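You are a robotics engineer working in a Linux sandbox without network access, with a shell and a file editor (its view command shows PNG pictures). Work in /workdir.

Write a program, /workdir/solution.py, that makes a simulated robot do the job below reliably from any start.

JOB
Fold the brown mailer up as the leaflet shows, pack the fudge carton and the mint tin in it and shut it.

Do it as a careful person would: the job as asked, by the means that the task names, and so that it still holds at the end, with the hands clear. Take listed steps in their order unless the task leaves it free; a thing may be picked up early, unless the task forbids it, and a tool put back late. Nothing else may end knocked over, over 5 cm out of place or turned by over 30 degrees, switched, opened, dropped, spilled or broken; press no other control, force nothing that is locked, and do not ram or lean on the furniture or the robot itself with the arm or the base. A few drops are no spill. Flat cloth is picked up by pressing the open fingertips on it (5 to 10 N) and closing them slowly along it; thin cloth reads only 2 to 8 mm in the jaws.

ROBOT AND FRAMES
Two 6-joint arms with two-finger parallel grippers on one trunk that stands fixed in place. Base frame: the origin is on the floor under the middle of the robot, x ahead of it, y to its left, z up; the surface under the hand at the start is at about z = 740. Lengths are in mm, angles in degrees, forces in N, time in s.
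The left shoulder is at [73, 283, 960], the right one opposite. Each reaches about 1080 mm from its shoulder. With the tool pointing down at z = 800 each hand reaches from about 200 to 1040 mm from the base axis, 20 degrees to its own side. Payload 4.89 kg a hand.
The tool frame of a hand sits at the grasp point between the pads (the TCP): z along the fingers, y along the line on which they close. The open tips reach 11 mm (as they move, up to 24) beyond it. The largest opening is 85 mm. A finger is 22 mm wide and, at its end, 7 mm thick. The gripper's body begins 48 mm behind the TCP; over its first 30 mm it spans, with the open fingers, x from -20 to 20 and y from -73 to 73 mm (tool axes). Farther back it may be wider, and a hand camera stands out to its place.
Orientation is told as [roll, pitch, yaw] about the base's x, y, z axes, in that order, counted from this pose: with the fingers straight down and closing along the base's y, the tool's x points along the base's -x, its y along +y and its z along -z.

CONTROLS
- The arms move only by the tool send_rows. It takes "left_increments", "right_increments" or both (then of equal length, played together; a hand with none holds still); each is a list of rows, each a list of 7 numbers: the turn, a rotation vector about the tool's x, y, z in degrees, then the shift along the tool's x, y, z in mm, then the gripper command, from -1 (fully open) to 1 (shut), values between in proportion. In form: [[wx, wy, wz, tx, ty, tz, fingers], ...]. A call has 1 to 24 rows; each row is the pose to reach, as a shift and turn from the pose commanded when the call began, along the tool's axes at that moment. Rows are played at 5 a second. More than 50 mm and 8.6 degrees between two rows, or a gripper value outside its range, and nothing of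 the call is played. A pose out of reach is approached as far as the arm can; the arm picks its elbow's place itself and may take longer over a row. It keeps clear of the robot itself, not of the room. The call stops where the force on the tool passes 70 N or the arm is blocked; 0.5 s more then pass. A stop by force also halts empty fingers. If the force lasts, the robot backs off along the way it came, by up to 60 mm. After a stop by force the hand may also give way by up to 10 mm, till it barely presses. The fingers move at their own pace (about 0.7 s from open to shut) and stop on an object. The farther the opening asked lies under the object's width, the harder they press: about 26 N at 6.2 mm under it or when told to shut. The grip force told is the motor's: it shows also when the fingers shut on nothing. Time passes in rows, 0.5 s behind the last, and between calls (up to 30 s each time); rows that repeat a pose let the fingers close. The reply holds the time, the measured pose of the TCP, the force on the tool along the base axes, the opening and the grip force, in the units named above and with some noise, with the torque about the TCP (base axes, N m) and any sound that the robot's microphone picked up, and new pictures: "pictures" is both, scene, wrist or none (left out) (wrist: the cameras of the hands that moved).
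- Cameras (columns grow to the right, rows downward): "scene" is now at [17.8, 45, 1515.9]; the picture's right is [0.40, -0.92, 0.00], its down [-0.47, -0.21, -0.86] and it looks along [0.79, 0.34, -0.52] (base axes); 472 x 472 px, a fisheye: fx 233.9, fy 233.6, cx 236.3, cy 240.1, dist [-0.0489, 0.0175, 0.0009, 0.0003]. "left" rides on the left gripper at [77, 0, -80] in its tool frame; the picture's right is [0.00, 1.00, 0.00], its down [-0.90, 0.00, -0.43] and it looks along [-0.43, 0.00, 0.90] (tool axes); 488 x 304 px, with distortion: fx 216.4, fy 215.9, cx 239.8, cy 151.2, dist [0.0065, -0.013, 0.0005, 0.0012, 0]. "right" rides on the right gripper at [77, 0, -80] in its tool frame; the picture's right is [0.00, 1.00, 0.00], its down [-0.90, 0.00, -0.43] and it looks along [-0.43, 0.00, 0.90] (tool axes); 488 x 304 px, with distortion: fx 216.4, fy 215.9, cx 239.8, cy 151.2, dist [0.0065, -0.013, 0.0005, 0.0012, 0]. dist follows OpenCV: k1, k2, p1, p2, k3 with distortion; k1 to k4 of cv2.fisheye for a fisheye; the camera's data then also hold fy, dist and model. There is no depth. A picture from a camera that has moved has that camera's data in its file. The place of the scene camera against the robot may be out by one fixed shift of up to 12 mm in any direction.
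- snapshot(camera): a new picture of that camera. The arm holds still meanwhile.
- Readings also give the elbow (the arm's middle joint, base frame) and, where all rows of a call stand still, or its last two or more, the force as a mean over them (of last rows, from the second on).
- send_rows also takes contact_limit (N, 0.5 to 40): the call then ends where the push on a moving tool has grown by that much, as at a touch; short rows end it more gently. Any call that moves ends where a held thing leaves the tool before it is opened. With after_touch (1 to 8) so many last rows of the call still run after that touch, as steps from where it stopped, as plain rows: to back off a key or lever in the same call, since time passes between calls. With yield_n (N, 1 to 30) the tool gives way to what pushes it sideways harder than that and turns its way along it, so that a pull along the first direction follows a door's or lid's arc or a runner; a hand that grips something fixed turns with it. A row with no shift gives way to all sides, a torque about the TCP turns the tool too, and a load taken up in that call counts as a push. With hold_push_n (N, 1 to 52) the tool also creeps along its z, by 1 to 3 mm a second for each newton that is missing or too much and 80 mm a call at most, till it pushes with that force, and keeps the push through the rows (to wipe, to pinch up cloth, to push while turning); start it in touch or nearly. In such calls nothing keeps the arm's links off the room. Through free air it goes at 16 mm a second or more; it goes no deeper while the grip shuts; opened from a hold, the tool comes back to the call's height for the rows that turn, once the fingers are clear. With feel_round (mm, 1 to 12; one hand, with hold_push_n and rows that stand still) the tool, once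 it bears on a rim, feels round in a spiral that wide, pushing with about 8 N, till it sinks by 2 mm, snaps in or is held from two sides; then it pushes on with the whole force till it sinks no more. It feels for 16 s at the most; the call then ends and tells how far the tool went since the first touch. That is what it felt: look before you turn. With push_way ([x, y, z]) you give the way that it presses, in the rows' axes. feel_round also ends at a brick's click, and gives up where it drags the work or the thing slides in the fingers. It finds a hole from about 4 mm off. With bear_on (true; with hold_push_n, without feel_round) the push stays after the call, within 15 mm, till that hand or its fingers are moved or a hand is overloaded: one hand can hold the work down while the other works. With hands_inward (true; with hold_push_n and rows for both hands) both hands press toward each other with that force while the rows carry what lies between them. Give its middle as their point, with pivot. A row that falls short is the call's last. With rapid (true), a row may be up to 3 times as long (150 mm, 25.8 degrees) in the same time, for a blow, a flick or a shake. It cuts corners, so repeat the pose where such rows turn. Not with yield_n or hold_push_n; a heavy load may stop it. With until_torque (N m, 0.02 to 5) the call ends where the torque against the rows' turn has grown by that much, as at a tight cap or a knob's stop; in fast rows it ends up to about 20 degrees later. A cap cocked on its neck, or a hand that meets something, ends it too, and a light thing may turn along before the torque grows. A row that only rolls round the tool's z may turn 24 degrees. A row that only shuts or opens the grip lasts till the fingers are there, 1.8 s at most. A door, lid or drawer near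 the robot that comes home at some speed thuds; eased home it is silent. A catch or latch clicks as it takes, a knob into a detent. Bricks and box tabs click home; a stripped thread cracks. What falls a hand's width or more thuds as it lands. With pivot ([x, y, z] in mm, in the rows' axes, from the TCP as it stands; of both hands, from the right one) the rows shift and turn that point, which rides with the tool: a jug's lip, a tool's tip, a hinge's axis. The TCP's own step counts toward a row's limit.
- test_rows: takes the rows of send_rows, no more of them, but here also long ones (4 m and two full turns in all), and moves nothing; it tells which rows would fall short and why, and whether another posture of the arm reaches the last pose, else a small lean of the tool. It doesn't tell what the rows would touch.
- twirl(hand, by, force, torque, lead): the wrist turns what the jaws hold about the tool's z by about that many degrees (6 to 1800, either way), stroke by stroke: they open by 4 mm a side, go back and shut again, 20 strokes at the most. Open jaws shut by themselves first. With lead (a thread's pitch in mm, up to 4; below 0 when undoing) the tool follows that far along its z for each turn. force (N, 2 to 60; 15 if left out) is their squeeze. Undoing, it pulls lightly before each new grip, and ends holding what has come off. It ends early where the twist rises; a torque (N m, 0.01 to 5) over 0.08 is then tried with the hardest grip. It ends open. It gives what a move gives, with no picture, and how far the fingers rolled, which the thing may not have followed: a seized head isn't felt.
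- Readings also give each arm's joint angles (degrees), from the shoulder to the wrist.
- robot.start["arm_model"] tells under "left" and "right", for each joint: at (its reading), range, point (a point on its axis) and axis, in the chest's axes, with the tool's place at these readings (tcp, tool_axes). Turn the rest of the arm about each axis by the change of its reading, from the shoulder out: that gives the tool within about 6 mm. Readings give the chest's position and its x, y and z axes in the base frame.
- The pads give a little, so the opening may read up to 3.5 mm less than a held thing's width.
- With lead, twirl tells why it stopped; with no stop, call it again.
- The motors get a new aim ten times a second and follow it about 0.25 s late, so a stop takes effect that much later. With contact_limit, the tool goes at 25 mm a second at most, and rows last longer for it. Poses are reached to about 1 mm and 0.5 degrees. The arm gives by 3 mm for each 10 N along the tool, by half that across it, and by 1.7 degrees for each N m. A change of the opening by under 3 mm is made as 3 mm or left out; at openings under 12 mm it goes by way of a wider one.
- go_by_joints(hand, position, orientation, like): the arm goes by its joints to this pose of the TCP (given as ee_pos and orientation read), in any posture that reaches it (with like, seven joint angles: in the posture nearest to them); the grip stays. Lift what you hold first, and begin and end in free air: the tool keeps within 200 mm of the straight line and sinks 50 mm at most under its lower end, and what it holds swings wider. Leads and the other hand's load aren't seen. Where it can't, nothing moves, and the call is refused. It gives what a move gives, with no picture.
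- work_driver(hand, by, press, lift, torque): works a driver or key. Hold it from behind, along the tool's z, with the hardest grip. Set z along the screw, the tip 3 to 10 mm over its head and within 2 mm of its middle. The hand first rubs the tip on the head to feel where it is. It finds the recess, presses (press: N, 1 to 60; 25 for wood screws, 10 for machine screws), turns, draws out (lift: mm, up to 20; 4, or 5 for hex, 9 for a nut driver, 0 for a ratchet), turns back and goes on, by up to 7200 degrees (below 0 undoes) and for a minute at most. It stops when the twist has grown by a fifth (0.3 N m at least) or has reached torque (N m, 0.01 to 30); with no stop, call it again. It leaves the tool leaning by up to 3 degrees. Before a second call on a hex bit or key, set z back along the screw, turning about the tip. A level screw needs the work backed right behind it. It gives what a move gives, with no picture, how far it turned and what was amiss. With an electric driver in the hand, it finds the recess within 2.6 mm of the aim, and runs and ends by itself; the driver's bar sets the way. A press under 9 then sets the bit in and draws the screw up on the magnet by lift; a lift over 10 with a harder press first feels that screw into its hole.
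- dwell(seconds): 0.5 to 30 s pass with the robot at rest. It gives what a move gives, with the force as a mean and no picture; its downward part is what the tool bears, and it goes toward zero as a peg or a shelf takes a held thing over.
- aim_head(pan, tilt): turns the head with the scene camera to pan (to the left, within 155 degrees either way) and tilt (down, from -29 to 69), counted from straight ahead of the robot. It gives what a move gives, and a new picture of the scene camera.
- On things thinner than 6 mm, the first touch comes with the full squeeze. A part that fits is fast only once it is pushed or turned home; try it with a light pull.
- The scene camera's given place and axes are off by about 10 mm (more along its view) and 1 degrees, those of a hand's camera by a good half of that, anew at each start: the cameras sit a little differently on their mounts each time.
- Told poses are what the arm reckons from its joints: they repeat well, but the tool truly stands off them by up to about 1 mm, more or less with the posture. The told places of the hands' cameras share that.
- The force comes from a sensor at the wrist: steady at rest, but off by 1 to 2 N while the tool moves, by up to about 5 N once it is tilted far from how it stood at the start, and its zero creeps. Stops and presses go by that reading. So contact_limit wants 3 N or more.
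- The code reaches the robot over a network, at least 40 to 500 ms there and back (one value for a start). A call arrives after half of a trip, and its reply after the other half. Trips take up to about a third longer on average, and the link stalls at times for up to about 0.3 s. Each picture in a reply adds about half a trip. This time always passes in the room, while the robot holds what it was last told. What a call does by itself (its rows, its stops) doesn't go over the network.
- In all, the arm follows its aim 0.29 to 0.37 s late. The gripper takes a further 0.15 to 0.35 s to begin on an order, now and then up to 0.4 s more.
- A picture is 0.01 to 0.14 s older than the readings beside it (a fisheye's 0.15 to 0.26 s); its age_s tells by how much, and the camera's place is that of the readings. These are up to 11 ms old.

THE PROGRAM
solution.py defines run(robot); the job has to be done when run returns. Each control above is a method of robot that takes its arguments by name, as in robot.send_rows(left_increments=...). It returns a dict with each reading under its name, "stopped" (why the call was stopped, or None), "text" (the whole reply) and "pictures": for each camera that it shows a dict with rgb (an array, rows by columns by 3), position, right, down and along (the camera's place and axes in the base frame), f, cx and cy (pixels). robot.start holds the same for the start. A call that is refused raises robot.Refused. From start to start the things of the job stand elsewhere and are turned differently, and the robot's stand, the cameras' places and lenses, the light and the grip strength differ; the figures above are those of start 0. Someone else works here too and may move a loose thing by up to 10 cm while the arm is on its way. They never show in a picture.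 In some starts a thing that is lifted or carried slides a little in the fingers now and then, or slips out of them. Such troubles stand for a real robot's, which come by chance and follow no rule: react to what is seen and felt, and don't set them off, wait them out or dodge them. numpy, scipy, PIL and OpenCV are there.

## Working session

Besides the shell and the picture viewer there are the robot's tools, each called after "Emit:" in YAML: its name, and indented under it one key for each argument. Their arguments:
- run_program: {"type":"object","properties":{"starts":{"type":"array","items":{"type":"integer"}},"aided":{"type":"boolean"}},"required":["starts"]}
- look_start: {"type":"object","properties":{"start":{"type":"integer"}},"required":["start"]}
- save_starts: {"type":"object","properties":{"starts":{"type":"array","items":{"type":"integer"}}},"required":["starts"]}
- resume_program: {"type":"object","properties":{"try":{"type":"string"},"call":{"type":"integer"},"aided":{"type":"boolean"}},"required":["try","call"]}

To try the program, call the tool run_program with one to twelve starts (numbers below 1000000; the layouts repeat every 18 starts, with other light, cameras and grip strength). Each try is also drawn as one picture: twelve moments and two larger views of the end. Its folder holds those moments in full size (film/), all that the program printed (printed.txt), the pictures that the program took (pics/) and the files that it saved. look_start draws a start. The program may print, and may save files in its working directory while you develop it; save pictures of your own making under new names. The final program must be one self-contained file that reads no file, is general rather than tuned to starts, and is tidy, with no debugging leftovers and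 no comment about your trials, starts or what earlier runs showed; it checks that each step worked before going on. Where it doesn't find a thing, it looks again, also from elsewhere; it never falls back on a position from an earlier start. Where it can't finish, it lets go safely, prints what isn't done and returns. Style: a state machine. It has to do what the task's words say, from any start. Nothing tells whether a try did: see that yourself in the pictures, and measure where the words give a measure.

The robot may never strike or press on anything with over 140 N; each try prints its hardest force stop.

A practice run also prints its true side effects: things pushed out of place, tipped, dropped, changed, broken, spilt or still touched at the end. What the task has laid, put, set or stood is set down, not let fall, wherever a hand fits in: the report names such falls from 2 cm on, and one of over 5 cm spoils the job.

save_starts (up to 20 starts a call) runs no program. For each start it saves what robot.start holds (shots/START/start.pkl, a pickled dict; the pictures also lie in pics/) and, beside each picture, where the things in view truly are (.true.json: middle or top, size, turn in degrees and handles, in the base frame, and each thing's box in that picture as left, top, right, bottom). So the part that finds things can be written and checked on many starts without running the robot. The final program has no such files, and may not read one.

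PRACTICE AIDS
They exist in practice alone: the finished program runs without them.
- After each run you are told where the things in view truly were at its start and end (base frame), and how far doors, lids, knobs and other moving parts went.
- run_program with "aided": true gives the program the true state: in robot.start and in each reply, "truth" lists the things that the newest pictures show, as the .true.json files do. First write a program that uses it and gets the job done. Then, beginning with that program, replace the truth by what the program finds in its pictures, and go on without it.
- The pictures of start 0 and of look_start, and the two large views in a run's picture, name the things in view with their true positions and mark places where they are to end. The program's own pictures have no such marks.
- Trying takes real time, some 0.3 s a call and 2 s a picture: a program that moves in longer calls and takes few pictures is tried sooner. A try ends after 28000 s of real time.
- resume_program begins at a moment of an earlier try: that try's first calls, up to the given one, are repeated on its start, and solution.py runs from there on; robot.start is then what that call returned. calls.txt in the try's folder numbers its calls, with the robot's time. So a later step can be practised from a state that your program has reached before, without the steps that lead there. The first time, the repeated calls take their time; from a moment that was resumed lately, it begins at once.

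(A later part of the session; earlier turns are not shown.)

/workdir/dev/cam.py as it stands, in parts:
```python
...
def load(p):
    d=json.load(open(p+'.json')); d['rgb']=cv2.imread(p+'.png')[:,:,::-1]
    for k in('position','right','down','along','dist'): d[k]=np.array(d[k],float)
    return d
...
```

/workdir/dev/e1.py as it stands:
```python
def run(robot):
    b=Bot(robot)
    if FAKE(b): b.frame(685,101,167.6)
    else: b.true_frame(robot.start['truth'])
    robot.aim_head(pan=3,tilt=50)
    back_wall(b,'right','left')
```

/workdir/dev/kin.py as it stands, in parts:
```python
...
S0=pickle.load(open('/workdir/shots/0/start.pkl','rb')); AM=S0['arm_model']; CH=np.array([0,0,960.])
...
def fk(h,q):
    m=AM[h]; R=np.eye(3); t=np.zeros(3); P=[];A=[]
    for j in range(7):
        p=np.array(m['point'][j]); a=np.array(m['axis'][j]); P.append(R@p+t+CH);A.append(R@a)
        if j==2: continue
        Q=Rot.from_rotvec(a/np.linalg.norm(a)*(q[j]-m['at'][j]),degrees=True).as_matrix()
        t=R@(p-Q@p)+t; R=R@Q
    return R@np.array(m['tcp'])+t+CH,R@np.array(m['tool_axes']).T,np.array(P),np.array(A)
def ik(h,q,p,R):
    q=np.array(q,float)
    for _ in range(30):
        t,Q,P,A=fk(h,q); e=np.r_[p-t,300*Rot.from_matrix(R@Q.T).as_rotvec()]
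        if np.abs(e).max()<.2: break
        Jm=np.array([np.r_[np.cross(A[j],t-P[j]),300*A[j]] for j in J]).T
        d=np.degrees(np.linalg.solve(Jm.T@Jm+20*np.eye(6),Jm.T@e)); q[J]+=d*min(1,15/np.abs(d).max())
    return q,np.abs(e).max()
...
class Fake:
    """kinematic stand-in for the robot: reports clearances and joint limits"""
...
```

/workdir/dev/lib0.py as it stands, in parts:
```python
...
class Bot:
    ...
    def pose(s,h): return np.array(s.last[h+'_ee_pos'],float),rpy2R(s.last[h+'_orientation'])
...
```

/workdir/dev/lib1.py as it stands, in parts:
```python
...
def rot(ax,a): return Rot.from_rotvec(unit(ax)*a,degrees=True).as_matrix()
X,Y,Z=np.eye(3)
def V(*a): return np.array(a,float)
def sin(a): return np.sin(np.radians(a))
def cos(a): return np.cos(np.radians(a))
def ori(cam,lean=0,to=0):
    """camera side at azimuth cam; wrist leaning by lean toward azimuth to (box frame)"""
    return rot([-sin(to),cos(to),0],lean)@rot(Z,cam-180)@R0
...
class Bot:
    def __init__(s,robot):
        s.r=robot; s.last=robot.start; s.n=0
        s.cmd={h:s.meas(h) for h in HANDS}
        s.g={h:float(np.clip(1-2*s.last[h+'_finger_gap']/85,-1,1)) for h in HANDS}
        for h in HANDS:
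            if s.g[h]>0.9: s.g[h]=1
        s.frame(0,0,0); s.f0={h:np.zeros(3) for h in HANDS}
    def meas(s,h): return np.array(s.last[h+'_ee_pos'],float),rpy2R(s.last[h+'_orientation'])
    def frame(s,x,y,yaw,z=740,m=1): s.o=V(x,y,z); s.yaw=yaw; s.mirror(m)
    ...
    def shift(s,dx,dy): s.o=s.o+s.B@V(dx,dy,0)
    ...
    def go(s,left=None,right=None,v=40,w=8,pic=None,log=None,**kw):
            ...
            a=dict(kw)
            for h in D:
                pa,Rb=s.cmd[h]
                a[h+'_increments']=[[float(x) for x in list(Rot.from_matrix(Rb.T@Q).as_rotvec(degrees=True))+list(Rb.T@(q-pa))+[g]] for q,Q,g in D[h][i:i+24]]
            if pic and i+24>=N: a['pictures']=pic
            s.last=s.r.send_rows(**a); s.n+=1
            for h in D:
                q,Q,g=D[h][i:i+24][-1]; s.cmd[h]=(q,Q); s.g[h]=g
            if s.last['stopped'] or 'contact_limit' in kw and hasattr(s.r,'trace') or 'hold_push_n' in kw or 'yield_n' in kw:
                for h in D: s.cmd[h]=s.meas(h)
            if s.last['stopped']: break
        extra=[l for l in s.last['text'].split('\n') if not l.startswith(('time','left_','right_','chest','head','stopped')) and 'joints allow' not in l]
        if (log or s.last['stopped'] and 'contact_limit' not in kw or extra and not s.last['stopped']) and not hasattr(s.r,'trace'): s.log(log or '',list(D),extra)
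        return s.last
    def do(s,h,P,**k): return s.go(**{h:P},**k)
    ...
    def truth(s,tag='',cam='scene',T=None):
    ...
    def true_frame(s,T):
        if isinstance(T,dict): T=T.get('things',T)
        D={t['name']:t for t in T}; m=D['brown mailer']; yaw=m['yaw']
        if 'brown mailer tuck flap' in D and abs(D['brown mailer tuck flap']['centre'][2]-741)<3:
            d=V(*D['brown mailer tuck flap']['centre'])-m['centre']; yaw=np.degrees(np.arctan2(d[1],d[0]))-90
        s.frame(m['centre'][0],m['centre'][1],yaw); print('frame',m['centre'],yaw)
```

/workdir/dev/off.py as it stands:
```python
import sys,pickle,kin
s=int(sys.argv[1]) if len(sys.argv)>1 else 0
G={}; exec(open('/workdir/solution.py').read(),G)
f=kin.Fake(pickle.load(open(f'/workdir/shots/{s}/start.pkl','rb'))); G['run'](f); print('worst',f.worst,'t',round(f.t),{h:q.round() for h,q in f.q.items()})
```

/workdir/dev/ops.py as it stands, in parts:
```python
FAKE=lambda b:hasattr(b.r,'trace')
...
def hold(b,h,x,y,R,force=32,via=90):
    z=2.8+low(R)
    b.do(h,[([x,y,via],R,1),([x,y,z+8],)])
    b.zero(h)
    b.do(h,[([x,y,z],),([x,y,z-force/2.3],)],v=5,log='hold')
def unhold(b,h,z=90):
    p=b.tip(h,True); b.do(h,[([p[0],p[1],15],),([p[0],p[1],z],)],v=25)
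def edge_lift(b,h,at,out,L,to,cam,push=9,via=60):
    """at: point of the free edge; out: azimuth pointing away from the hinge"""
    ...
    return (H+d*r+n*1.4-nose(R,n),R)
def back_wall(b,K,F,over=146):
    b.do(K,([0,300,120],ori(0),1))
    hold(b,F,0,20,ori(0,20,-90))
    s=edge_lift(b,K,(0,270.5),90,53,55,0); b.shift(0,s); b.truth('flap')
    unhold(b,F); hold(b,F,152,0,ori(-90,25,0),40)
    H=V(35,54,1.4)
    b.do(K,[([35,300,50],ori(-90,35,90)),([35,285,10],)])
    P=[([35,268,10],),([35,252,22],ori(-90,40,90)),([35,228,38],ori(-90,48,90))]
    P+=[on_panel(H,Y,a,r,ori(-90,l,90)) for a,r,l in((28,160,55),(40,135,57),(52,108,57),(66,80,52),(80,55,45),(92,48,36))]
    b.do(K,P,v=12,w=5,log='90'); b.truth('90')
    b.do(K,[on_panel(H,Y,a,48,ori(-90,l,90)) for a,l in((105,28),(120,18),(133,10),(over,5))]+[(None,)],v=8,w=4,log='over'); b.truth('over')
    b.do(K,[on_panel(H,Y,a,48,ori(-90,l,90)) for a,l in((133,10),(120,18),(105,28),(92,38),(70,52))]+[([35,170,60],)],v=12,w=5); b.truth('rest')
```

View /workdir/start0/pics/000_scene.png

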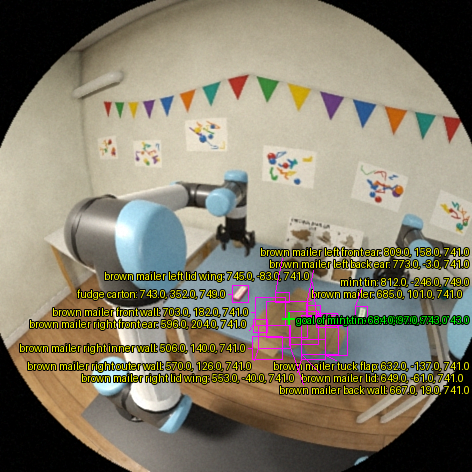

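Emit:
run_program:
  starts: [0]
  aided: true

```text
start 0: the program ran to its end; ended at 43 s after 16 calls; force stops 0; side effects: gran mailer right roll is still touched; gran mailer right inner is still touched; picture: runs/012_start0/film.png
truly, at the start (base frame, mm): brown mailer middle [685.0, 101.0, 741.0], turned 168.0 degrees; fudge carton middle [743.0, 352.0, 749.0], turned 175.0 degrees; brown mailer inside top [684.0, 97.0, 743.0], turned 168.0 degrees; mint tin middle [812.0, -246.0, 749.0], turned 172.0 degrees; brown mailer tuck flap middle [632.0, -137.0, 741.0], turned to -0.0 degrees (shut 90.0, open 0.0); brown mailer left lid wing middle [745.0, -83.0, 741.0], turned to 0.0 degrees (shut 90.0, open 0.0); brown mailer lid middle [649.0, -61.0, 741.0], turned to -0.0 degrees (shut 90.0, open 0.0); brown mailer right front ear middle [596.0, 204.0, 741.0], turned to -0.0 degrees (shut 90.0, open 0.0); brown mailer front wall middle [703.0, 182.0, 741.0], turned to 0.0 degrees (shut 90.0, open 0.0); brown mailer left back ear middle [773.0, -3.0, 741.0], turned to 0.0 degrees (shut 90.0, open 0.0); brown mailer right lid wing middle [553.0, -40.0, 741.0], turned to 0.0 degrees (shut 90.0, open 0.0); brown mailer back wall middle [667.0, 19.0, 741.0], turned to -0.0 degrees (shut 90.0, open 0.0); brown mailer right outer wall middle [570.0, 126.0, 741.0], turned to -0.0 degrees (shut 90.0, open 0.0); brown mailer left front ear middle [809.0, 158.0, 741.0], turned to -0.0 degrees (shut 90.0, open 0.0); brown mailer right wall top middle [538.0, 133.0, 741.0], turned to -0.0 degrees (shut 90.0, open 0.0); brown mailer right inner wall middle [506.0, 140.0, 741.0], turned to -0.0 degrees (shut 90.0, open 0.0)
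truly, at the end (base frame, mm): brown mailer middle [687.0, 107.0, 742.0], turned 167.0 degrees; fudge carton middle [743.0, 352.0, 749.0], turned 175.0 degrees; brown mailer inside top [687.0, 103.0, 743.0], turned 167.0 degrees; mint tin middle [812.0, -246.0, 749.0], turned 172.0 degrees; brown mailer right wall top middle [540.0, 139.0, 741.0], turned to -0.4 degrees (shut 90.0, open 0.0); brown mailer right inner wall middle [509.0, 146.0, 742.0], turned to 0.5 degrees (shut 90.0, open 0.0); brown mailer right outer wall middle [572.0, 132.0, 741.0], turned to -0.0 degrees (shut 90.0, open 0.0); brown mailer lid middle [651.0, -55.0, 742.0], turned to -0.0 degrees (shut 90.0, open 0.0); brown mailer tuck flap middle [635.0, -131.0, 747.0], turned to 12.4 degrees (shut 90.0, open 0.0); brown mailer right back ear middle [564.0, 50.0, 742.0], turned to 0.1 degrees (shut 90.0, open 0.0); brown mailer right lid wing middle [555.0, -34.0, 742.0], turned to 0.0 degrees (shut 90.0, open 0.0); brown mailer right front ear middle [599.0, 210.0, 742.0], turned to 0.0 degrees (shut 90.0, open 0.0); brown mailer back wall middle [669.0, 25.0, 742.0], turned to 0.0 degrees (shut 90.0, open 0.0); brown mailer left lid wing middle [748.0, -77.0, 742.0], turned to 0.0 degrees (shut 90.0, open 0.0); brown mailer front wall middle [706.0, 188.0, 742.0], turned to 0.0 degrees (shut 90.0, open 0.0); brown mailer left back ear middle [776.0, 3.0, 742.0], turned to 0.0 degrees (shut 90.0, open 0.0)
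truly, parts that move: brown mailer tuck flap turns from 90 (shut) to 0 (open) degrees: -0 at the start, -0 to 38.4 on the way, 12.4 at the end; brown mailer left lid wing turns from 90 (shut) to 0 (open) degrees: 0 at the start, 0 to 0 on the way, 0 at the end; brown mailer lid turns from 90 (shut) to 0 (open) degrees: -0 at the start, -0 to 2.9 on the way, -0 at the end; brown mailer right front ear turns from 90 (shut) to 0 (open) degrees: -0 at the start, -0 to -0 on the way, 0 at the end; brown mailer front wall turns from 90 (shut) to 0 (open) degrees: 0 at the start, 0 to 0 on the way, 0 at the end; brown mailer left back ear turns from 90 (shut) to 0 (open) degrees: 0 at the start, 0 to 0 on the way, 0 at the end; brown mailer right lid wing turns from 90 (shut) to 0 (open) degrees: 0 at the start, 0 to 0 on the way, 0 at the end; brown mailer back wall turns from 90 (shut) to 0 (open) degrees: -0 at the start, -0 to -0 on the way, 0 at the end
  step flap 7
  step 90 13
  step over 14
  step rest 15
```

```bash
cd /workdir/dev; sed -i "s/hasattr(s.r,'trace')/FAKE(s)/g" lib1.py; sed -i "1d" ops.py; sed -i "s/^X,Y,Z=np.eye(3)/X,Y,Z=np.eye(3); FAKE=lambda b:type(b.r).__name__=='Fake'/" lib1.py; ./mk lib1.py ops.py e1.py; python3 off.py 0; cat ../runs/012_start0/calls.txt
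```

```text
  step flap 7
  step 90 13
  step over 14
  step rest 15
worst (np.float64(27.454430324723035), 'Llink-table+10', 10) t 43 {'left': array([ 18.,  35.,   0., 131., 191.,  92., -85.]), 'right': array([  3.,  39.,   0., 118., 175.,  40., 114.])}
1 1.3 s aim_head
2 3.1 s send_rows
3 6.1 s send_rows
4 7.8 s send_rows
5 9.4 s send_rows
6 11.8 s send_rows
7 15.3 s send_rows
8 17.1 s send_rows
9 18.6 s send_rows
10 22.3 s send_rows
11 24.2 s send_rows
12 27.9 s send_rows
13 34.3 s send_rows
14 35.6 s send_rows
15 38.4 s send_rows
16 42.9 s send_rows
```

View /workdir/runs/012_start0/film.png

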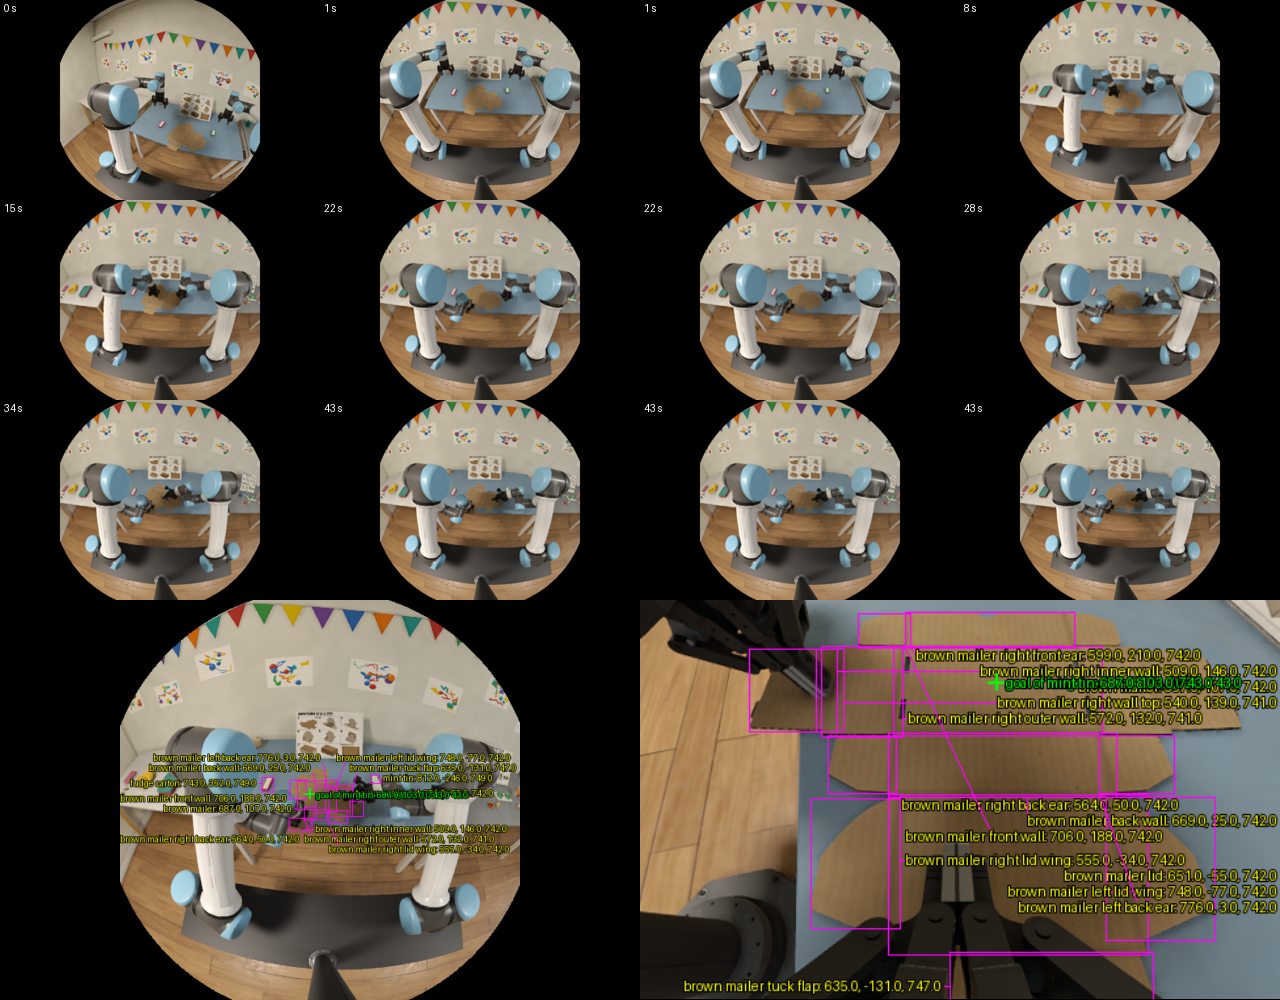

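Emit:
run_program:
  starts: [0]
  aided: true

```text
start 0: the program ran to its end; ended at 43 s after 20 calls; force stops 0; side effects: gran mailer right roll is still touched; gran mailer right inner is still touched; picture: runs/013_start0/film.png
truly, at the start (base frame, mm): brown mailer middle [685.0, 101.0, 741.0], turned 168.0 degrees; fudge carton middle [743.0, 352.0, 749.0], turned 175.0 degrees; brown mailer inside top [684.0, 97.0, 743.0], turned 168.0 degrees; mint tin middle [812.0, -246.0, 749.0], turned 172.0 degrees; brown mailer tuck flap middle [632.0, -137.0, 741.0], turned to -0.0 degrees (shut 90.0, open 0.0); brown mailer left lid wing middle [745.0, -83.0, 741.0], turned to 0.0 degrees (shut 90.0, open 0.0); brown mailer lid middle [649.0, -61.0, 741.0], turned to -0.0 degrees (shut 90.0, open 0.0); brown mailer right front ear middle [596.0, 204.0, 741.0], turned to -0.0 degrees (shut 90.0, open 0.0); brown mailer front wall middle [703.0, 182.0, 741.0], turned to 0.0 degrees (shut 90.0, open 0.0); brown mailer left back ear middle [773.0, -3.0, 741.0], turned to 0.0 degrees (shut 90.0, open 0.0); brown mailer right lid wing middle [553.0, -40.0, 741.0], turned to 0.0 degrees (shut 90.0, open 0.0); brown mailer back wall middle [667.0, 19.0, 741.0], turned to -0.0 degrees (shut 90.0, open 0.0); brown mailer right outer wall middle [570.0, 126.0, 741.0], turned to -0.0 degrees (shut 90.0, open 0.0); brown mailer left front ear middle [809.0, 158.0, 741.0], turned to -0.0 degrees (shut 90.0, open 0.0); brown mailer right wall top middle [538.0, 133.0, 741.0], turned to -0.0 degrees (shut 90.0, open 0.0); brown mailer right inner wall middle [506.0, 140.0, 741.0], turned to -0.0 degrees (shut 90.0, open 0.0)
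truly, at the end (base frame, mm): brown mailer middle [689.0, 113.0, 742.0], turned 169.0 degrees; fudge carton middle [743.0, 352.0, 749.0], turned 175.0 degrees; brown mailer inside top [688.0, 109.0, 743.0], turned 169.0 degrees; mint tin middle [812.0, -246.0, 749.0], turned 172.0 degrees; brown mailer right wall top middle [541.0, 141.0, 741.0], turned to -0.4 degrees (shut 90.0, open 0.0); brown mailer right inner wall middle [509.0, 147.0, 742.0], turned to 0.6 degrees (shut 90.0, open 0.0); brown mailer right outer wall middle [573.0, 135.0, 742.0], turned to -0.0 degrees (shut 90.0, open 0.0); brown mailer right back ear middle [567.0, 54.0, 751.0], turned to 1.3 degrees (shut 90.0, open 0.0); brown mailer right front ear middle [598.0, 214.0, 742.0], turned to 1.2 degrees (shut 90.0, open 0.0); brown mailer lid middle [670.0, 13.0, 812.0], turned to 80.6 degrees (shut 90.0, open 0.0); brown mailer right lid wing middle [573.0, 31.0, 813.0], turned to -1.3 degrees (shut 90.0, open 0.0); brown mailer tuck flap middle [670.0, 16.0, 889.0], turned to -19.6 degrees (shut 90.0, open 0.0); brown mailer back wall middle [673.0, 32.0, 751.0], turned to 18.5 degrees (shut 90.0, open 0.0); brown mailer left lid wing middle [766.0, -6.0, 813.0], turned to -1.3 degrees (shut 90.0, open 0.0); brown mailer front wall middle [704.0, 194.0, 742.0], turned to 0.0 degrees (shut 90.0, open 0.0); brown mailer left back ear middle [780.0, 13.0, 750.0], turned to 0.1 degrees (shut 90.0, open 0.0)
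truly, parts that move: brown mailer tuck flap turns from 90 (shut) to 0 (open) degrees: -0 at the start, -19.6 to 18.3 on the way, -19.6 at the end; brown mailer left lid wing turns from 90 (shut) to 0 (open) degrees: 0 at the start, -10.5 to 0 on the way, -1.3 at the end; brown mailer lid turns from 90 (shut) to 0 (open) degrees: -0 at the start, -0 to 140.6 on the way, 80.6 at the end; brown mailer right front ear turns from 90 (shut) to 0 (open) degrees: -0 at the start, -0 to 1.2 on the way, 1.2 at the end; brown mailer front wall turns from 90 (shut) to 0 (open) degrees: 0 at the start, 0 to 0 on the way, 0 at the end; brown mailer left back ear turns from 90 (shut) to 0 (open) degrees: 0 at the start, 0 to 0.1 on the way, 0.1 at the end; brown mailer right lid wing turns from 90 (shut) to 0 (open) degrees: 0 at the start, -10.6 to 0 on the way, -1.3 at the end; brown mailer back wall turns from 90 (shut) to 0 (open) degrees: -0 at the start, -0 to 60 on the way, 18.5 at the end
frame [685.0, 101.0, 741.0] -192.55429515387297
[3] hold L tip[-0.5 20.1  3. ] cmd[ 0.  20.  -8.9] F[ 7.  -0.8 26.6] gap 0.0  
[5] push R tip[  0.6 273.    0.2] cmd[  0.  268.2  -0.5] F[ 1.  13.1  3.1] gap 0.0  
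[6] lifted R tip[  1.2 247.1  40.3] cmd[  0.6 247.8  39.7] F[0.2 0.3 0. ] gap 0.0  
  TRUTH flap (array([-1.4, -3.3,  1. ]), -0.4, 0) BW=-0 FW=0 LBE=0 LFE=0 LOW=0 LWT=0 L=0 RBE=0 RFE=0 ROW=0 RWT=0 TF=18
[11] hold L tip[151.3   0.6   3. ] cmd[152.    0.  -11.8] F[ 7.5 -1.6 35.2] gap 0.0  
[14] 90 R tip[35.5 61.9 44.1] cmd[35.  60.8 42.1] F[1.2 3.5 1.8] gap 0.0  
  TRUTH 90 (array([-0.5, -7.2,  1. ]), 1.6, 0) BW=8 FW=0 LBE=0 LLW=-1 L=136 RBE=1 RFE=1 RIW=0 RLW=-1 ROW=-0 RWT=-0 TF=-20
[16] over R tip[35.5 21.9 38.4] cmd[35.  23.6 28.1] F[ 2.9 -0.4 17.2] gap 0.0  
  TRUTH over (array([-1.3, -8.4,  1. ]), 1.6, 0) BW=60 FW=0 LBE=0 LLW=-10 L=141 RBE=1 RFE=1 RIW=1 RLW=-11 ROW=0 RWT=-0 TF=-20
  TRUTH rest (array([-1.3, -8.4,  2. ]), 1.6, 0) BW=18 FW=0 LBE=0 LLW=-1 L=81 RBE=1 RFE=1 RIW=1 RLW=-1 ROW=0 RWT=-0 TF=-20
```

```bash
cd /workdir/dev; python3 - <<'E'
s=open('ops.py').read()
s=s[:s.index('def back_wall')]
s+='''def G(gap): return 1-2*gap/85
def D(u,a): return u*cos(a)+Z*sin(a)
def pinch_pose(H,out,a,r,cam=0,dz=0):
    return (H+D(V(cos(out),sin(out),0),a)*r+Z*dz,ori(cam,90-a,out))
def front_wall(b,F,K,over=145):
    b.do(F,([30,-160,120],ori(0),1))
    hold(b,K,30,30,ori(0,15,90))
    s=edge_lift(b,F,(30,-112),-90,58,50,0); b.shift(0,-s); b.truth('lift')
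    H=V(30,-54,1.4); p,R=pinch_pose(H,-90,45,28)
    b.do(F,[(p+V(0,-55,30),R,G(32)),(p+V(0,-50,0),)])
    b.do(F,[(p,),(None,)],v=8,log='scoop'); b.truth('scoop')
    b.do(F,[(None,None,1),(None,),(None,)],log='pinch'); b.truth('pinch')
    unhold(b,K); b.do(K,([30,420,250],ori(0)))
    for A in((60,90),(105,120),(132,over),(120,100,80)):
        b.do(F,[pinch_pose(H,-90,a,28,dz=-1.5) for a in A]+[(None,)],w=6,log='turn %d'%A[-1]); b.truth()
    b.do(F,[(None,None,G(30)),(None,),(None,),pinch_pose(H,-90,80,110)]); b.truth('rest')
def lid_pose(x,bw,lid,r,cam=0):
    return pinch_pose(V(x,54,1.4)+D(Y,bw)*59,90,bw+lid,r,cam)
def back_wall(b,K,F,over=135):
    b.do(K,([30,320,120],ori(0),1))
    hold(b,F,30,0,ori(90,10,-90))
    s=edge_lift(b,K,(30,270.5),90,53,50,0); b.shift(0,s); b.truth('flap')
    p,R=pinch_pose(V(30,217.6,1.4),90,40,30)
    b.do(K,[(p+V(0,50,30),R,G(30)),(p+V(0,45,0),)])
    b.do(K,[(p,),(None,)],v=8,log='scoop')
    b.do(K,[(None,None,G(13)),(None,),(None,)]); b.truth('fork')
    b.do(K,[lid_pose(20,10,8,135)[:1],lid_pose(10,21,14,135),(None,)],v=12,log='raised'); b.truth()
    b.do(K,[lid_pose(0,21,14,87),(None,)],v=6,log='deep'); b.truth()
    b.do(K,[(None,None,1),(None,),(None,)],log='pinch'); b.truth()
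    b.do(K,[lid_pose(0,a,l,88) for a,l in((32,6),(45,0),(60,0))]+[(None,)],w=5,v=20,log='60'); b.truth()
    unhold(b,F); hold(b,F,140,0,ori(90,35,0),40)
    for A in((75,90),(105,120),(over,),(120,105,90,75)):
        b.do(K,[lid_pose(0,a,0,88) for a in A]+[(None,)],w=5,v=20,log='turn %d'%A[-1]); b.truth()
    b.do(K,[(None,None,G(30)),(None,),(None,),lid_pose(0,75,0,190)]); b.truth('rest')
    unhold(b,F)
def retrue(b):
    if FAKE(b): return
    m=b.truth('frame')['brown mailer']; b.frame(m['centre'][0],m['centre'][1],m['yaw'],m=b.m)
'''
open('ops.py','w').write(s)
E
cat > e1.py <<'E'
def run(robot):
    b=Bot(robot)
    if FAKE(b): b.frame(685,101,167.6)
    else: b.true_frame(robot.start['truth'])
    robot.aim_head(pan=3,tilt=50)
    front_wall(b,'left','right'); retrue(b)
    back_wall(b,'right','left')
E
./mk lib1.py ops.py e1.py; python3 off.py 0
```

```text
  step lift 7
  step scoop 9
  step pinch 10
  step  13
  step  14
  step  15
  step  16
  step rest 17
  step flap 24
  step fork 27
  step  28
  step  29
  step  30
  step  31
  step  35
   CHECK call 36: 20 Llink-table+10 right j3 limit right unreachable
  step  36
   CHECK call 37: 20 Llink-table+10 right j3 limit right unreachable
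  step  37
   CHECK call 38: -17 Rarm-table right j1 limit right j3 limit right unreachable
  step  38
   CHECK call 39: -17 Rarm-table right j1 limit right j3 limit
  step rest 39
worst (np.float64(-17.270278047877127), 'Rarm-table', 39) t 93 {'left': array([ 19.,  23.,   0., 134., 192.,  94.,  95.]), 'right': array([ 19., 103.,   0., -81.,  30.,  77.,  32.])}
```

```bash
cd /workdir/dev; cat >> off.py <<'E'
if len(sys.argv)>2:
    for n,P,g,q in f.trace:
        if int(sys.argv[2])<=n<=int(sys.argv[3]): print(n,*[f"{h[0]} {P[h][0].round()} {q[h].round()}" for h in P])
E
python3 off.py 0 35 36 | tail -28; python3 -c "
import kin;print(kin.AM['right']['range'])"
```

```text
  step  28
  step  29
  step  30
  step  31
  step  35
   CHECK call 36: 20 Llink-table+10 right j3 limit right unreachable
  step  36
   CHECK call 37: 20 Llink-table+10 right j3 limit right unreachable
  step  37
   CHECK call 38: -17 Rarm-table right j3 limit right j1 limit right unreachable
  step  38
   CHECK call 39: -17 Rarm-table right j3 limit right j1 limit
  step rest 39
worst (np.float64(-17.270278047877127), 'Rarm-table', 39) t 93 {'left': array([ 19.,  23.,   0., 134., 192.,  94.,  95.]), 'right': array([ 19., 103.,   0., -81.,  30.,  77.,  32.])}
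35 l [535. 134. 749.] [ 19.  41.   0. 133. 209.  94.  95.] r [658. -22. 895.] [ 15.  31.   0.  95. 138.  68.  30.]
35 l [535. 134. 749.] [ 19.  41.   0. 133. 209.  94.  95.] r [661.  -8. 901.] [ 18.  32.   0.  90. 133.  73.  32.]
35 l [535. 134. 749.] [ 19.  41.   0. 133. 209.  94.  95.] r [664.   5. 906.] [ 21.  34.   0.  85. 127.  77.  34.]
35 l [535. 134. 749.] [ 19.  41.   0. 133. 209.  94.  95.] r [667.  19. 908.] [ 23.  36.   0.  79. 121.  82.  36.]
35 l [535. 134. 749.] [ 19.  41.   0. 133. 209.  94.  95.] r [670.  34. 910.] [ 25.  39.   0.  72. 115.  86.  38.]
35 l [535. 134. 749.] [ 19.  41.   0. 133. 209.  94.  95.] r [673.  48. 912.] [ 27.  42.   0.  65. 108.  90.  40.]
35 l [535. 134. 749.] [ 19.  41.   0. 133. 209.  94.  95.] r [673.  48. 912.] [ 27.  42.   0.  65. 108.  90.  40.]
36 l [535. 134. 749.] [ 19.  41.   0. 133. 209.  94.  95.] r [677.  63. 910.] [ 29.  46.   0.  58. 101.  94.  42.]
36 l [535. 134. 749.] [ 19.  41.   0. 133. 209.  94.  95.] r [680.  77. 908.] [31. 51.  0. 49. 93. 97. 44.]
36 l [535. 134. 749.] [ 19.  41.   0. 133. 209.  94.  95.] r [683.  91. 906.] [ 33.  57.   0.  38.  84. 100.  46.]
36 l [535. 134. 749.] [ 19.  41.   0. 133. 209.  94.  95.] r [686. 105. 901.] [ 35.  65.   0.  23.  73. 103.  49.]
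36 l [535. 134. 749.] [ 19.  41.   0. 133. 209.  94.  95.] r [689. 118. 895.] [ 36.  80.   0.  -7.  54. 106.  51.]
36 l [535. 134. 749.] [ 19.  41.   0. 133. 209.  94.  95.] r [692. 132. 889.] [ 37.  81.   0.  -7.  51. 109.  54.]
36 l [535. 134. 749.] [ 19.  41.   0. 133. 209.  94.  95.] r [692. 132. 889.] [ 37.  81.   0.  -7.  51. 109.  54.]
[[-170.0, 170.0], [-95.0, 112.0], [0.0, 0.0], [2.0, 164.0], [-66.0, 273.0], [-170.0, 170.0], [-175.0, 175.0]]
```

```bash
cd /workdir/dev; python3 - <<'E'
s=open('ops.py').read()
a=s.index("    b.do(K,[lid_pose(0,a,l,88) for a,l in((32,6)"); e=s.index('def retrue')
s=s[:a]+'''    b.do(K,[lid_pose(0,a,l,88) for a,l in((32,6),(45,0),(60,0),(75,0),(88,0))]+[(None,)],w=5,v=20,log='88'); b.truth()
    b.do(K,[lid_pose(0,a,0,88) for a in(75,60,50)]+[(None,)],w=5,v=20,log='50'); b.truth()
    unhold(b,F); b.do(F,([-100,-330,250],ori(0)))
    b.frame(*A,-90+90*(1-b.m),m=b.m)
    b.do(K,[lid_pose(0,50,0,88),(None,)],w=5,v=20,log='in A'); b.truth()
    hold(b,F,-140,0,ori(-90,35,180),40)
    for A in((60,75,90),(105,120),(over,),(120,105,90,75)):
        b.do(K,[lid_pose(0,a,0,88) for a in A]+[(None,)],w=5,v=20,log='turn %d'%A[-1]); b.truth()
    b.do(K,[(None,None,G(30)),(None,),(None,),lid_pose(0,75,0,190)]); b.truth('rest')
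    unhold(b,F)
'''+s[e:]
s=s.replace("def back_wall(b,K,F,over=135)","def back_wall(b,K,F,A,over=135)")
s=s.replace("hold(b,F,30,0,ori(90,10,-90))","hold(b,F,30,-5,ori(0,18,-90))")
open('ops.py','w').write(s)
E
sed -i "s/back_wall(b,'right','left')/back_wall(b,'right','left',(640,0))/" e1.py
./mk lib1.py ops.py e1.py; python3 off.py 0 | grep -v step
```

```text
   CHECK call 35: 140 Rlink-table+10 right unreachable right j3 limit
   CHECK call 38: 20 Llink-table+10 right unreachable right j3 limit
   CHECK call 42: 20 Llink-table+10 right unreachable right j3 limit
worst (np.float64(20.080898857151738), 'Llink-table+10', 37) t 105 {'left': array([ -1.,  29.,   0., 107., 136.,  55.,  -1.]), 'right': array([ 20.,  74.,   0., -11.,  49.,  85., -71.])}
```

```bash
cd /workdir/dev; cat > reach.py <<'E'
import kin,numpy as np,pickle
exec(open('lib1.py').read()); exec(open('ops.py').read())
q0={h:np.array(kin.S0[h+'_joint angles']) for h in HANDS}
def elbow(h,x,y,yaw,pose,m=1):
    B=rot(Z,yaw)@np.diag([m,1,1.]); p,R=pose[:2]; Q=B@R@np.diag([1,m,1.]); t=V(x,y,740)+B@p-Q[:,2]*23.7
    p0,R0_,_,_=kin.fk(h,q0[h]); q=q0[h]; rv=Rot.from_matrix(R0_.T@Q).as_rotvec()
    for k in(.34,.67,1): q,e=kin.ik(h,q,p0+(t-p0)*k,R0_@Rot.from_rotvec(rv*k).as_matrix())
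    return q if e<1 else q*0
if __name__=='__main__':
    for name,h,yaw,pose in(('C BW50','right',180,lid_pose(0,50,0,88)),('C BW70','right',180,lid_pose(0,70,0,88)),('C BW90','right',180,lid_pose(0,90,0,88)),('C BW135','right',180,lid_pose(0,135,0,88)),('A BW70','right',-90,lid_pose(0,70,0,88)),('A BW90','right',-90,lid_pose(0,90,0,88)),('A BW135','right',-90,lid_pose(0,135,0,88)),('C FW145','left',180,pinch_pose(V(30,-54,1),-90,145,28)),('A vertical','left',-90,(V(0,0,10),ori(180))),('A vertical high','left',-90,(V(0,0,200),ori(180)))):
        print(name,'elbow; rows x, cols y -300..300')
        for x in(500,600,700,780): print(x,[int(elbow(h,x,y,yaw,pose)[3]) for y in range(-300,301,100)])
E
python3 reach.py; python3 - <<'E'
import sys; sys.path.insert(0,'/workdir/dev')
import kin,numpy as np
t,R,P,A=kin.fk('right',kin.S0['right_joint angles']); print(t.round(),P.round(),A.round(2))
E
```

```text
C BW50 elbow; rows x, cols y -300..300
500 [120, 127, 130, 129, 125, 117, 106]
600 [106, 112, 114, 114, 110, 102, 91]
700 [89, 95, 97, 96, 92, 85, 74]
780 [73, 79, 81, 80, 76, 68, 56]
C BW70 elbow; rows x, cols y -300..300
500 [125, 126, 125, 120, 111, 100, 87]
600 [110, 111, 109, 105, 97, 86, 72]
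700 [93, 94, 92, 87, 80, 68, 52]
780 [77, 78, 76, 71, 62, 49, 25]
C BW90 elbow; rows x, cols y -300..300
500 [125, 121, 114, 105, 93, 78, 58]
600 [110, 106, 100, 91, 78, 62, 38]
700 [92, 89, 83, 73, 60, 39, 0]
780 [76, 73, 66, 55, 38, 0, 0]
C BW135 elbow; rows x, cols y -300..300
500 [109, 96, 79, 58, 24, 0, 0]
600 [95, 82, 64, 39, 0, 0, 0]
700 [78, 64, 43, 0, 0, 0, 0]
780 [61, 43, 0, 0, 0, 0, 0]
A BW70 elbow; rows x, cols y -300..300
500 [90, 85, 77, 66, 49, 18, 0]
600 [69, 64, 54, 39, 0, 0, 0]
700 [40, 31, 6, 0, 0, 0, 0]
780 [0, 0, 0, 0, 0, 0, 0]
A BW90 elbow; rows x, cols y -300..300
500 [115, 110, 102, 91, 78, 59, 31]
600 [99, 94, 86, 75, 60, 37, 0]
700 [80, 75, 67, 54, 34, 0, 0]
780 [62, 56, 45, 27, 0, 0, 0]
A BW135 elbow; rows x, cols y -300..300
500 [163, 152, 140, 127, 112, 95, 75]
600 [148, 140, 130, 118, 103, 87, 66]
700 [133, 126, 117, 106, 92, 75, 53]
780 [120, 114, 106, 95, 81, 63, 37]
C FW145 elbow; rows x, cols y -300..300
500 [0, 0, 50, 74, 92, 107, 120]
600 [0, 0, 29, 60, 79, 94, 106]
700 [0, 0, 0, 37, 62, 78, 90]
780 [0, 0, 0, 0, 42, 62, 74]
A vertical elbow; rows x, cols y -300..300
500 [51, 74, 91, 105, 116, 125, 130]
600 [28, 58, 76, 90, 101, 109, 114]
700 [0, 33, 57, 73, 84, 92, 97]
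780 [0, 0, 34, 55, 67, 76, 81]
A vertical high elbow; rows x, cols y -300..300
500 [37, 63, 81, 95, 105, 113, 118]
600 [0, 45, 66, 81, 91, 99, 104]
700 [0, 0, 45, 62, 74, 82, 87]
780 [0, 0, 6, 41, 56, 65, 71]
[ 708. -254. 1007.] [[  60. -420.  960.]
 [  53. -282.  960.]
 [  53. -282.  960.]
 [ 235. -404. 1347.]
 [ 614. -386. 1250.]
 [ 608. -259. 1250.]
 [ 708. -254. 1149.]] [[ 0.    0.    1.  ]
 [-0.05  1.    0.  ]
 [ 0.    0.    0.  ]
 [-0.05  1.   -0.  ]
 [ 0.05 -1.    0.  ]
 [-1.   -0.05  0.  ]
 [-0.   -0.   -1.  ]]
```

```bash
cd /workdir/dev; python3 - <<'E'
s=open('ops.py').read()
s=s.replace("def front_wall(b,F,K,over=145)","def front_wall(b,F,K,C,over=145)")
s=s.replace("""    b.do(F,[(None,None,G(30)),(None,),(None,),pinch_pose(H,-90,80,110)])""","""    b.frame(*C,m=b.m); b.do(F,[pinch_pose(H,-90,80,28),(None,)],v=25)
    b.do(F,[(None,None,G(30)),(None,),(None,),pinch_pose(H,-90,80,110)])""")
s=s.replace("b.do(K,([30,420,250],ori(0)))","b.do(K,([30,520,200],ori(0)))")
s=s.replace("(75,0),(88,0))]+[(None,)],w=5,v=20,log='88')","(75,0),(90,0),(103,0))]+[(None,)],w=5,v=20,log='103')")
s=s.replace("for a in(75,60,50)]+[(None,)],w=5,v=20,log='50'); b.truth()","for a in(90,78)]+[(None,)],w=5,v=20,log='78'); b.truth()")
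s=s.replace("b.do(K,[lid_pose(0,50,0,88),(None,)],w=5,v=20,log='in A'); b.truth()","b.do(K,[lid_pose(0,78,0,88),(None,)],w=5,v=20,log='in A'); b.truth()")
s=s.replace("for A in((60,75,90),(105,120),(over,),(120,105,90,75)):","for A in((90,),(105,120),(over,),(120,105,90,80)):")
s=s.replace("lid_pose(0,75,0,190)","lid_pose(0,80,0,175)")
s=s.replace("b.do(F,([-100,-330,250],ori(0)))","b.do(F,([0,-400,200],ori(0)))")
s=s.replace("hold(b,F,30,-5,ori(0,18,-90))","hold(b,F,30,-5,ori(0,22,-90))")
open('ops.py','w').write(s)
E
sed -i "s/(640,0))/(610,-80))/; s/front_wall(b,'left','right')/front_wall(b,'left','right',(660,-120,180))/" e1.py
./mk lib1.py ops.py e1.py; python3 off.py 0 | grep -v step
```

```text
   CHECK call 32: 5 body-link
worst (np.float64(4.5104669178718755), 'body-link', 32) t 106 {'left': array([  8.,  30.,   0., 108., 143.,  55.,   9.]), 'right': array([ 16.,  39.,   0.,  56.,  86.,  87., -74.])}
```

```bash
cd /workdir/dev; cat > model.py <<'E'
def mirrored(P): return [(-x,y) for x,y in P]
def panels():
    """name: (parent, point on the crease, direction away from it, outline of the flat blank)"""
    M={'floor':(None,(0,0),(0,1),[(-88.2,-54),(88.2,-54),(88.2,54),(-88.2,54)]),
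       'FW':('floor',(0,-54),(0,-1),[(-84.9,-54),(84.9,-54),(84.9,-112),(-84.9,-112)]),
       'BW':('floor',(0,54),(0,1),[(-84.9,54),(84.9,54),(84.9,113),(-84.9,113)]),
       'L':('BW',(0,113),(0,1),[(-77,113),(77,113),(77,217.6),(-77,217.6)]),
       'TF':('L',(0,217.6),(0,1),[(-73,217.6),(73,217.6),(73,255),(58,270.5),(-58,270.5),(-73,255)])}
    for n,s in(('R',1),('L',-1)):
        f=lambda P:[(s*x,y) for x,y in P]
        M[n+'FE']=('FW',(s*84.9,0),(s,0),f([(84.9,-56.5),(134,-56.5),(134,-97),(109,-112),(84.9,-112)]))
        M[n+'BE']=('BW',(s*84.9,0),(s,0),f([(84.9,56.5),(134,56.5),(134,97),(109,112),(84.9,112)]))
        M[n+'OW']=('floor',(s*88.2,0),(s,0),f([(88.2,-55.5),(147.3,-55.5),(147.3,55.5),(88.2,55.5)]))
        M[n+'WT']=(n+'OW',(s*147.3,0),(s,0),f([(147.3,-52),(154,-52),(154,52),(147.3,52)]))
        M[n+'IW']=(n+'WT',(s*154,0),(s,0),f([(154,-51),(212,-49),(212,49),(154,51)]))
        M[n+'LW']=('L',(s*77,0),(s,0),f([(77,116),(105,133),(128,159),(128,197),(113,212),(77,212)]))
    return M
PANELS=panels()
def placed(ang):
    """name: (R, t) that take flat points (z = 0 in the middle of the card) to the box frame"""
    T={}
    for n,(par,h,u,_) in PANELS.items():
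        if par is None: T[n]=(np.eye(3),V(0,0,1.4)); continue
        if par not in T or ang.get(n,0) is None: continue
        Q=rot(np.cross(V(*u,0),Z),ang.get(n,0)); h=V(*h,0); R,t=T[par]
        T[n]=(R@Q,R@(h-Q@h)+t)
    return T
E
cat > off.py <<'E'
import sys,pickle,kin,numpy as np,cv2
from scipy.spatial import cKDTree
s=int(sys.argv[1]) if len(sys.argv)>1 else 0
G={}; exec(open('/workdir/solution.py').read(),G)
PT={}
for n,(_,_,_,P) in G['PANELS'].items():
    P=np.array(P,np.float32); g=np.stack(np.meshgrid(*[np.linspace(P[:,i].min(),P[:,i].max(),int(np.ptp(P[:,i])/4)+2) for i in(0,1)]),-1).reshape(-1,2)
    PT[n]=np.c_[g,np.zeros(len(g))][[cv2.pointPolygonTest(P,(float(x),float(y)),True)>-.1 for x,y in g]]
bots=[]; init=G['Bot'].__init__
def ini(b,r): init(b,r); bots.append(b)
G['Bot'].__init__=ini
def obst(p,l,S):
    b=bots[0]; T=G['placed'](b.ang); T={n:T[n] for n in T if abs(T[n][0][2,2]-1)>.01 or T[n][1][2]>3}
    if not T: return []
    Q=np.vstack([PT[n]@R.T+t for n,(R,t) in T.items()])@b.B.T+b.o; N=np.concatenate([[n]*len(PT[n]) for n in T])
    m=(l!='pad')&(l!='back'); d,i=cKDTree(Q).query(p[m]); k=d.argmin()
    return [(d[k]+6,f'{l[m][k]}-{N[i[k]]}+6')]
f=kin.Fake(pickle.load(open(f'/workdir/shots/{s}/start.pkl','rb')),obst); G['run'](f); print('worst',f.worst,'t',round(f.t),{h:q.round() for h,q in f.q.items()})
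if len(sys.argv)>2:
    for n,P,g,q in f.trace:
        if int(sys.argv[2])<=n<=int(sys.argv[3]): print(n,*[f"{h[0]} {P[h][0].round()} {q[h].round()}" for h in P])
E
sed -i 's/s.frame(0,0,0); s.f0/s.ang={}; s.frame(0,0,0); s.f0/' lib1.py
python3 - <<'E'
s=open('ops.py').read()
s=s.replace("hold(b,F,30,-5,ori(0,22,-90))","hold(b,F,30,5,ori(-90,30,-90))")
s=s.replace("pinch_pose(H,-90,80,110)]); b.truth('rest')","pinch_pose(H,-90,80,110)]); b.truth('rest'); b.ang['FW']=82")
s=s.replace("lid_pose(0,80,0,175)]); b.truth('rest')","lid_pose(0,80,0,175)]); b.truth('rest'); b.ang['BW']=75")
open('ops.py','w').write(s)
E
./mk lib1.py model.py ops.py e1.py; python3 off.py 0 | grep -v step
```

```text
   CHECK call 21: 13 Lknuckle-FW+6
   CHECK call 22: 13 Lknuckle-FW+6
   CHECK call 23: 13 Lknuckle-FW+6
   CHECK call 24: 13 Lknuckle-FW+6
   CHECK call 25: 13 Lknuckle-FW+6
   CHECK call 26: 13 Lknuckle-FW+6
   CHECK call 27: 13 Lknuckle-FW+6
   CHECK call 28: 13 Lknuckle-FW+6
   CHECK call 29: 13 Lknuckle-FW+6
   CHECK call 30: 13 Lknuckle-FW+6
   CHECK call 31: 13 Lknuckle-FW+6
   CHECK call 32: 13 Lknuckle-FW+6
   CHECK call 33: 13 Lknuckle-FW+6
worst (np.float64(13.085370545507576), 'Lknuckle-FW+6', 21) t 108 {'left': array([  8.,  30.,   0., 108., 143.,  55.,   9.]), 'right': array([ 16.,  39.,   0.,  56.,  86.,  87., -74.])}
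```

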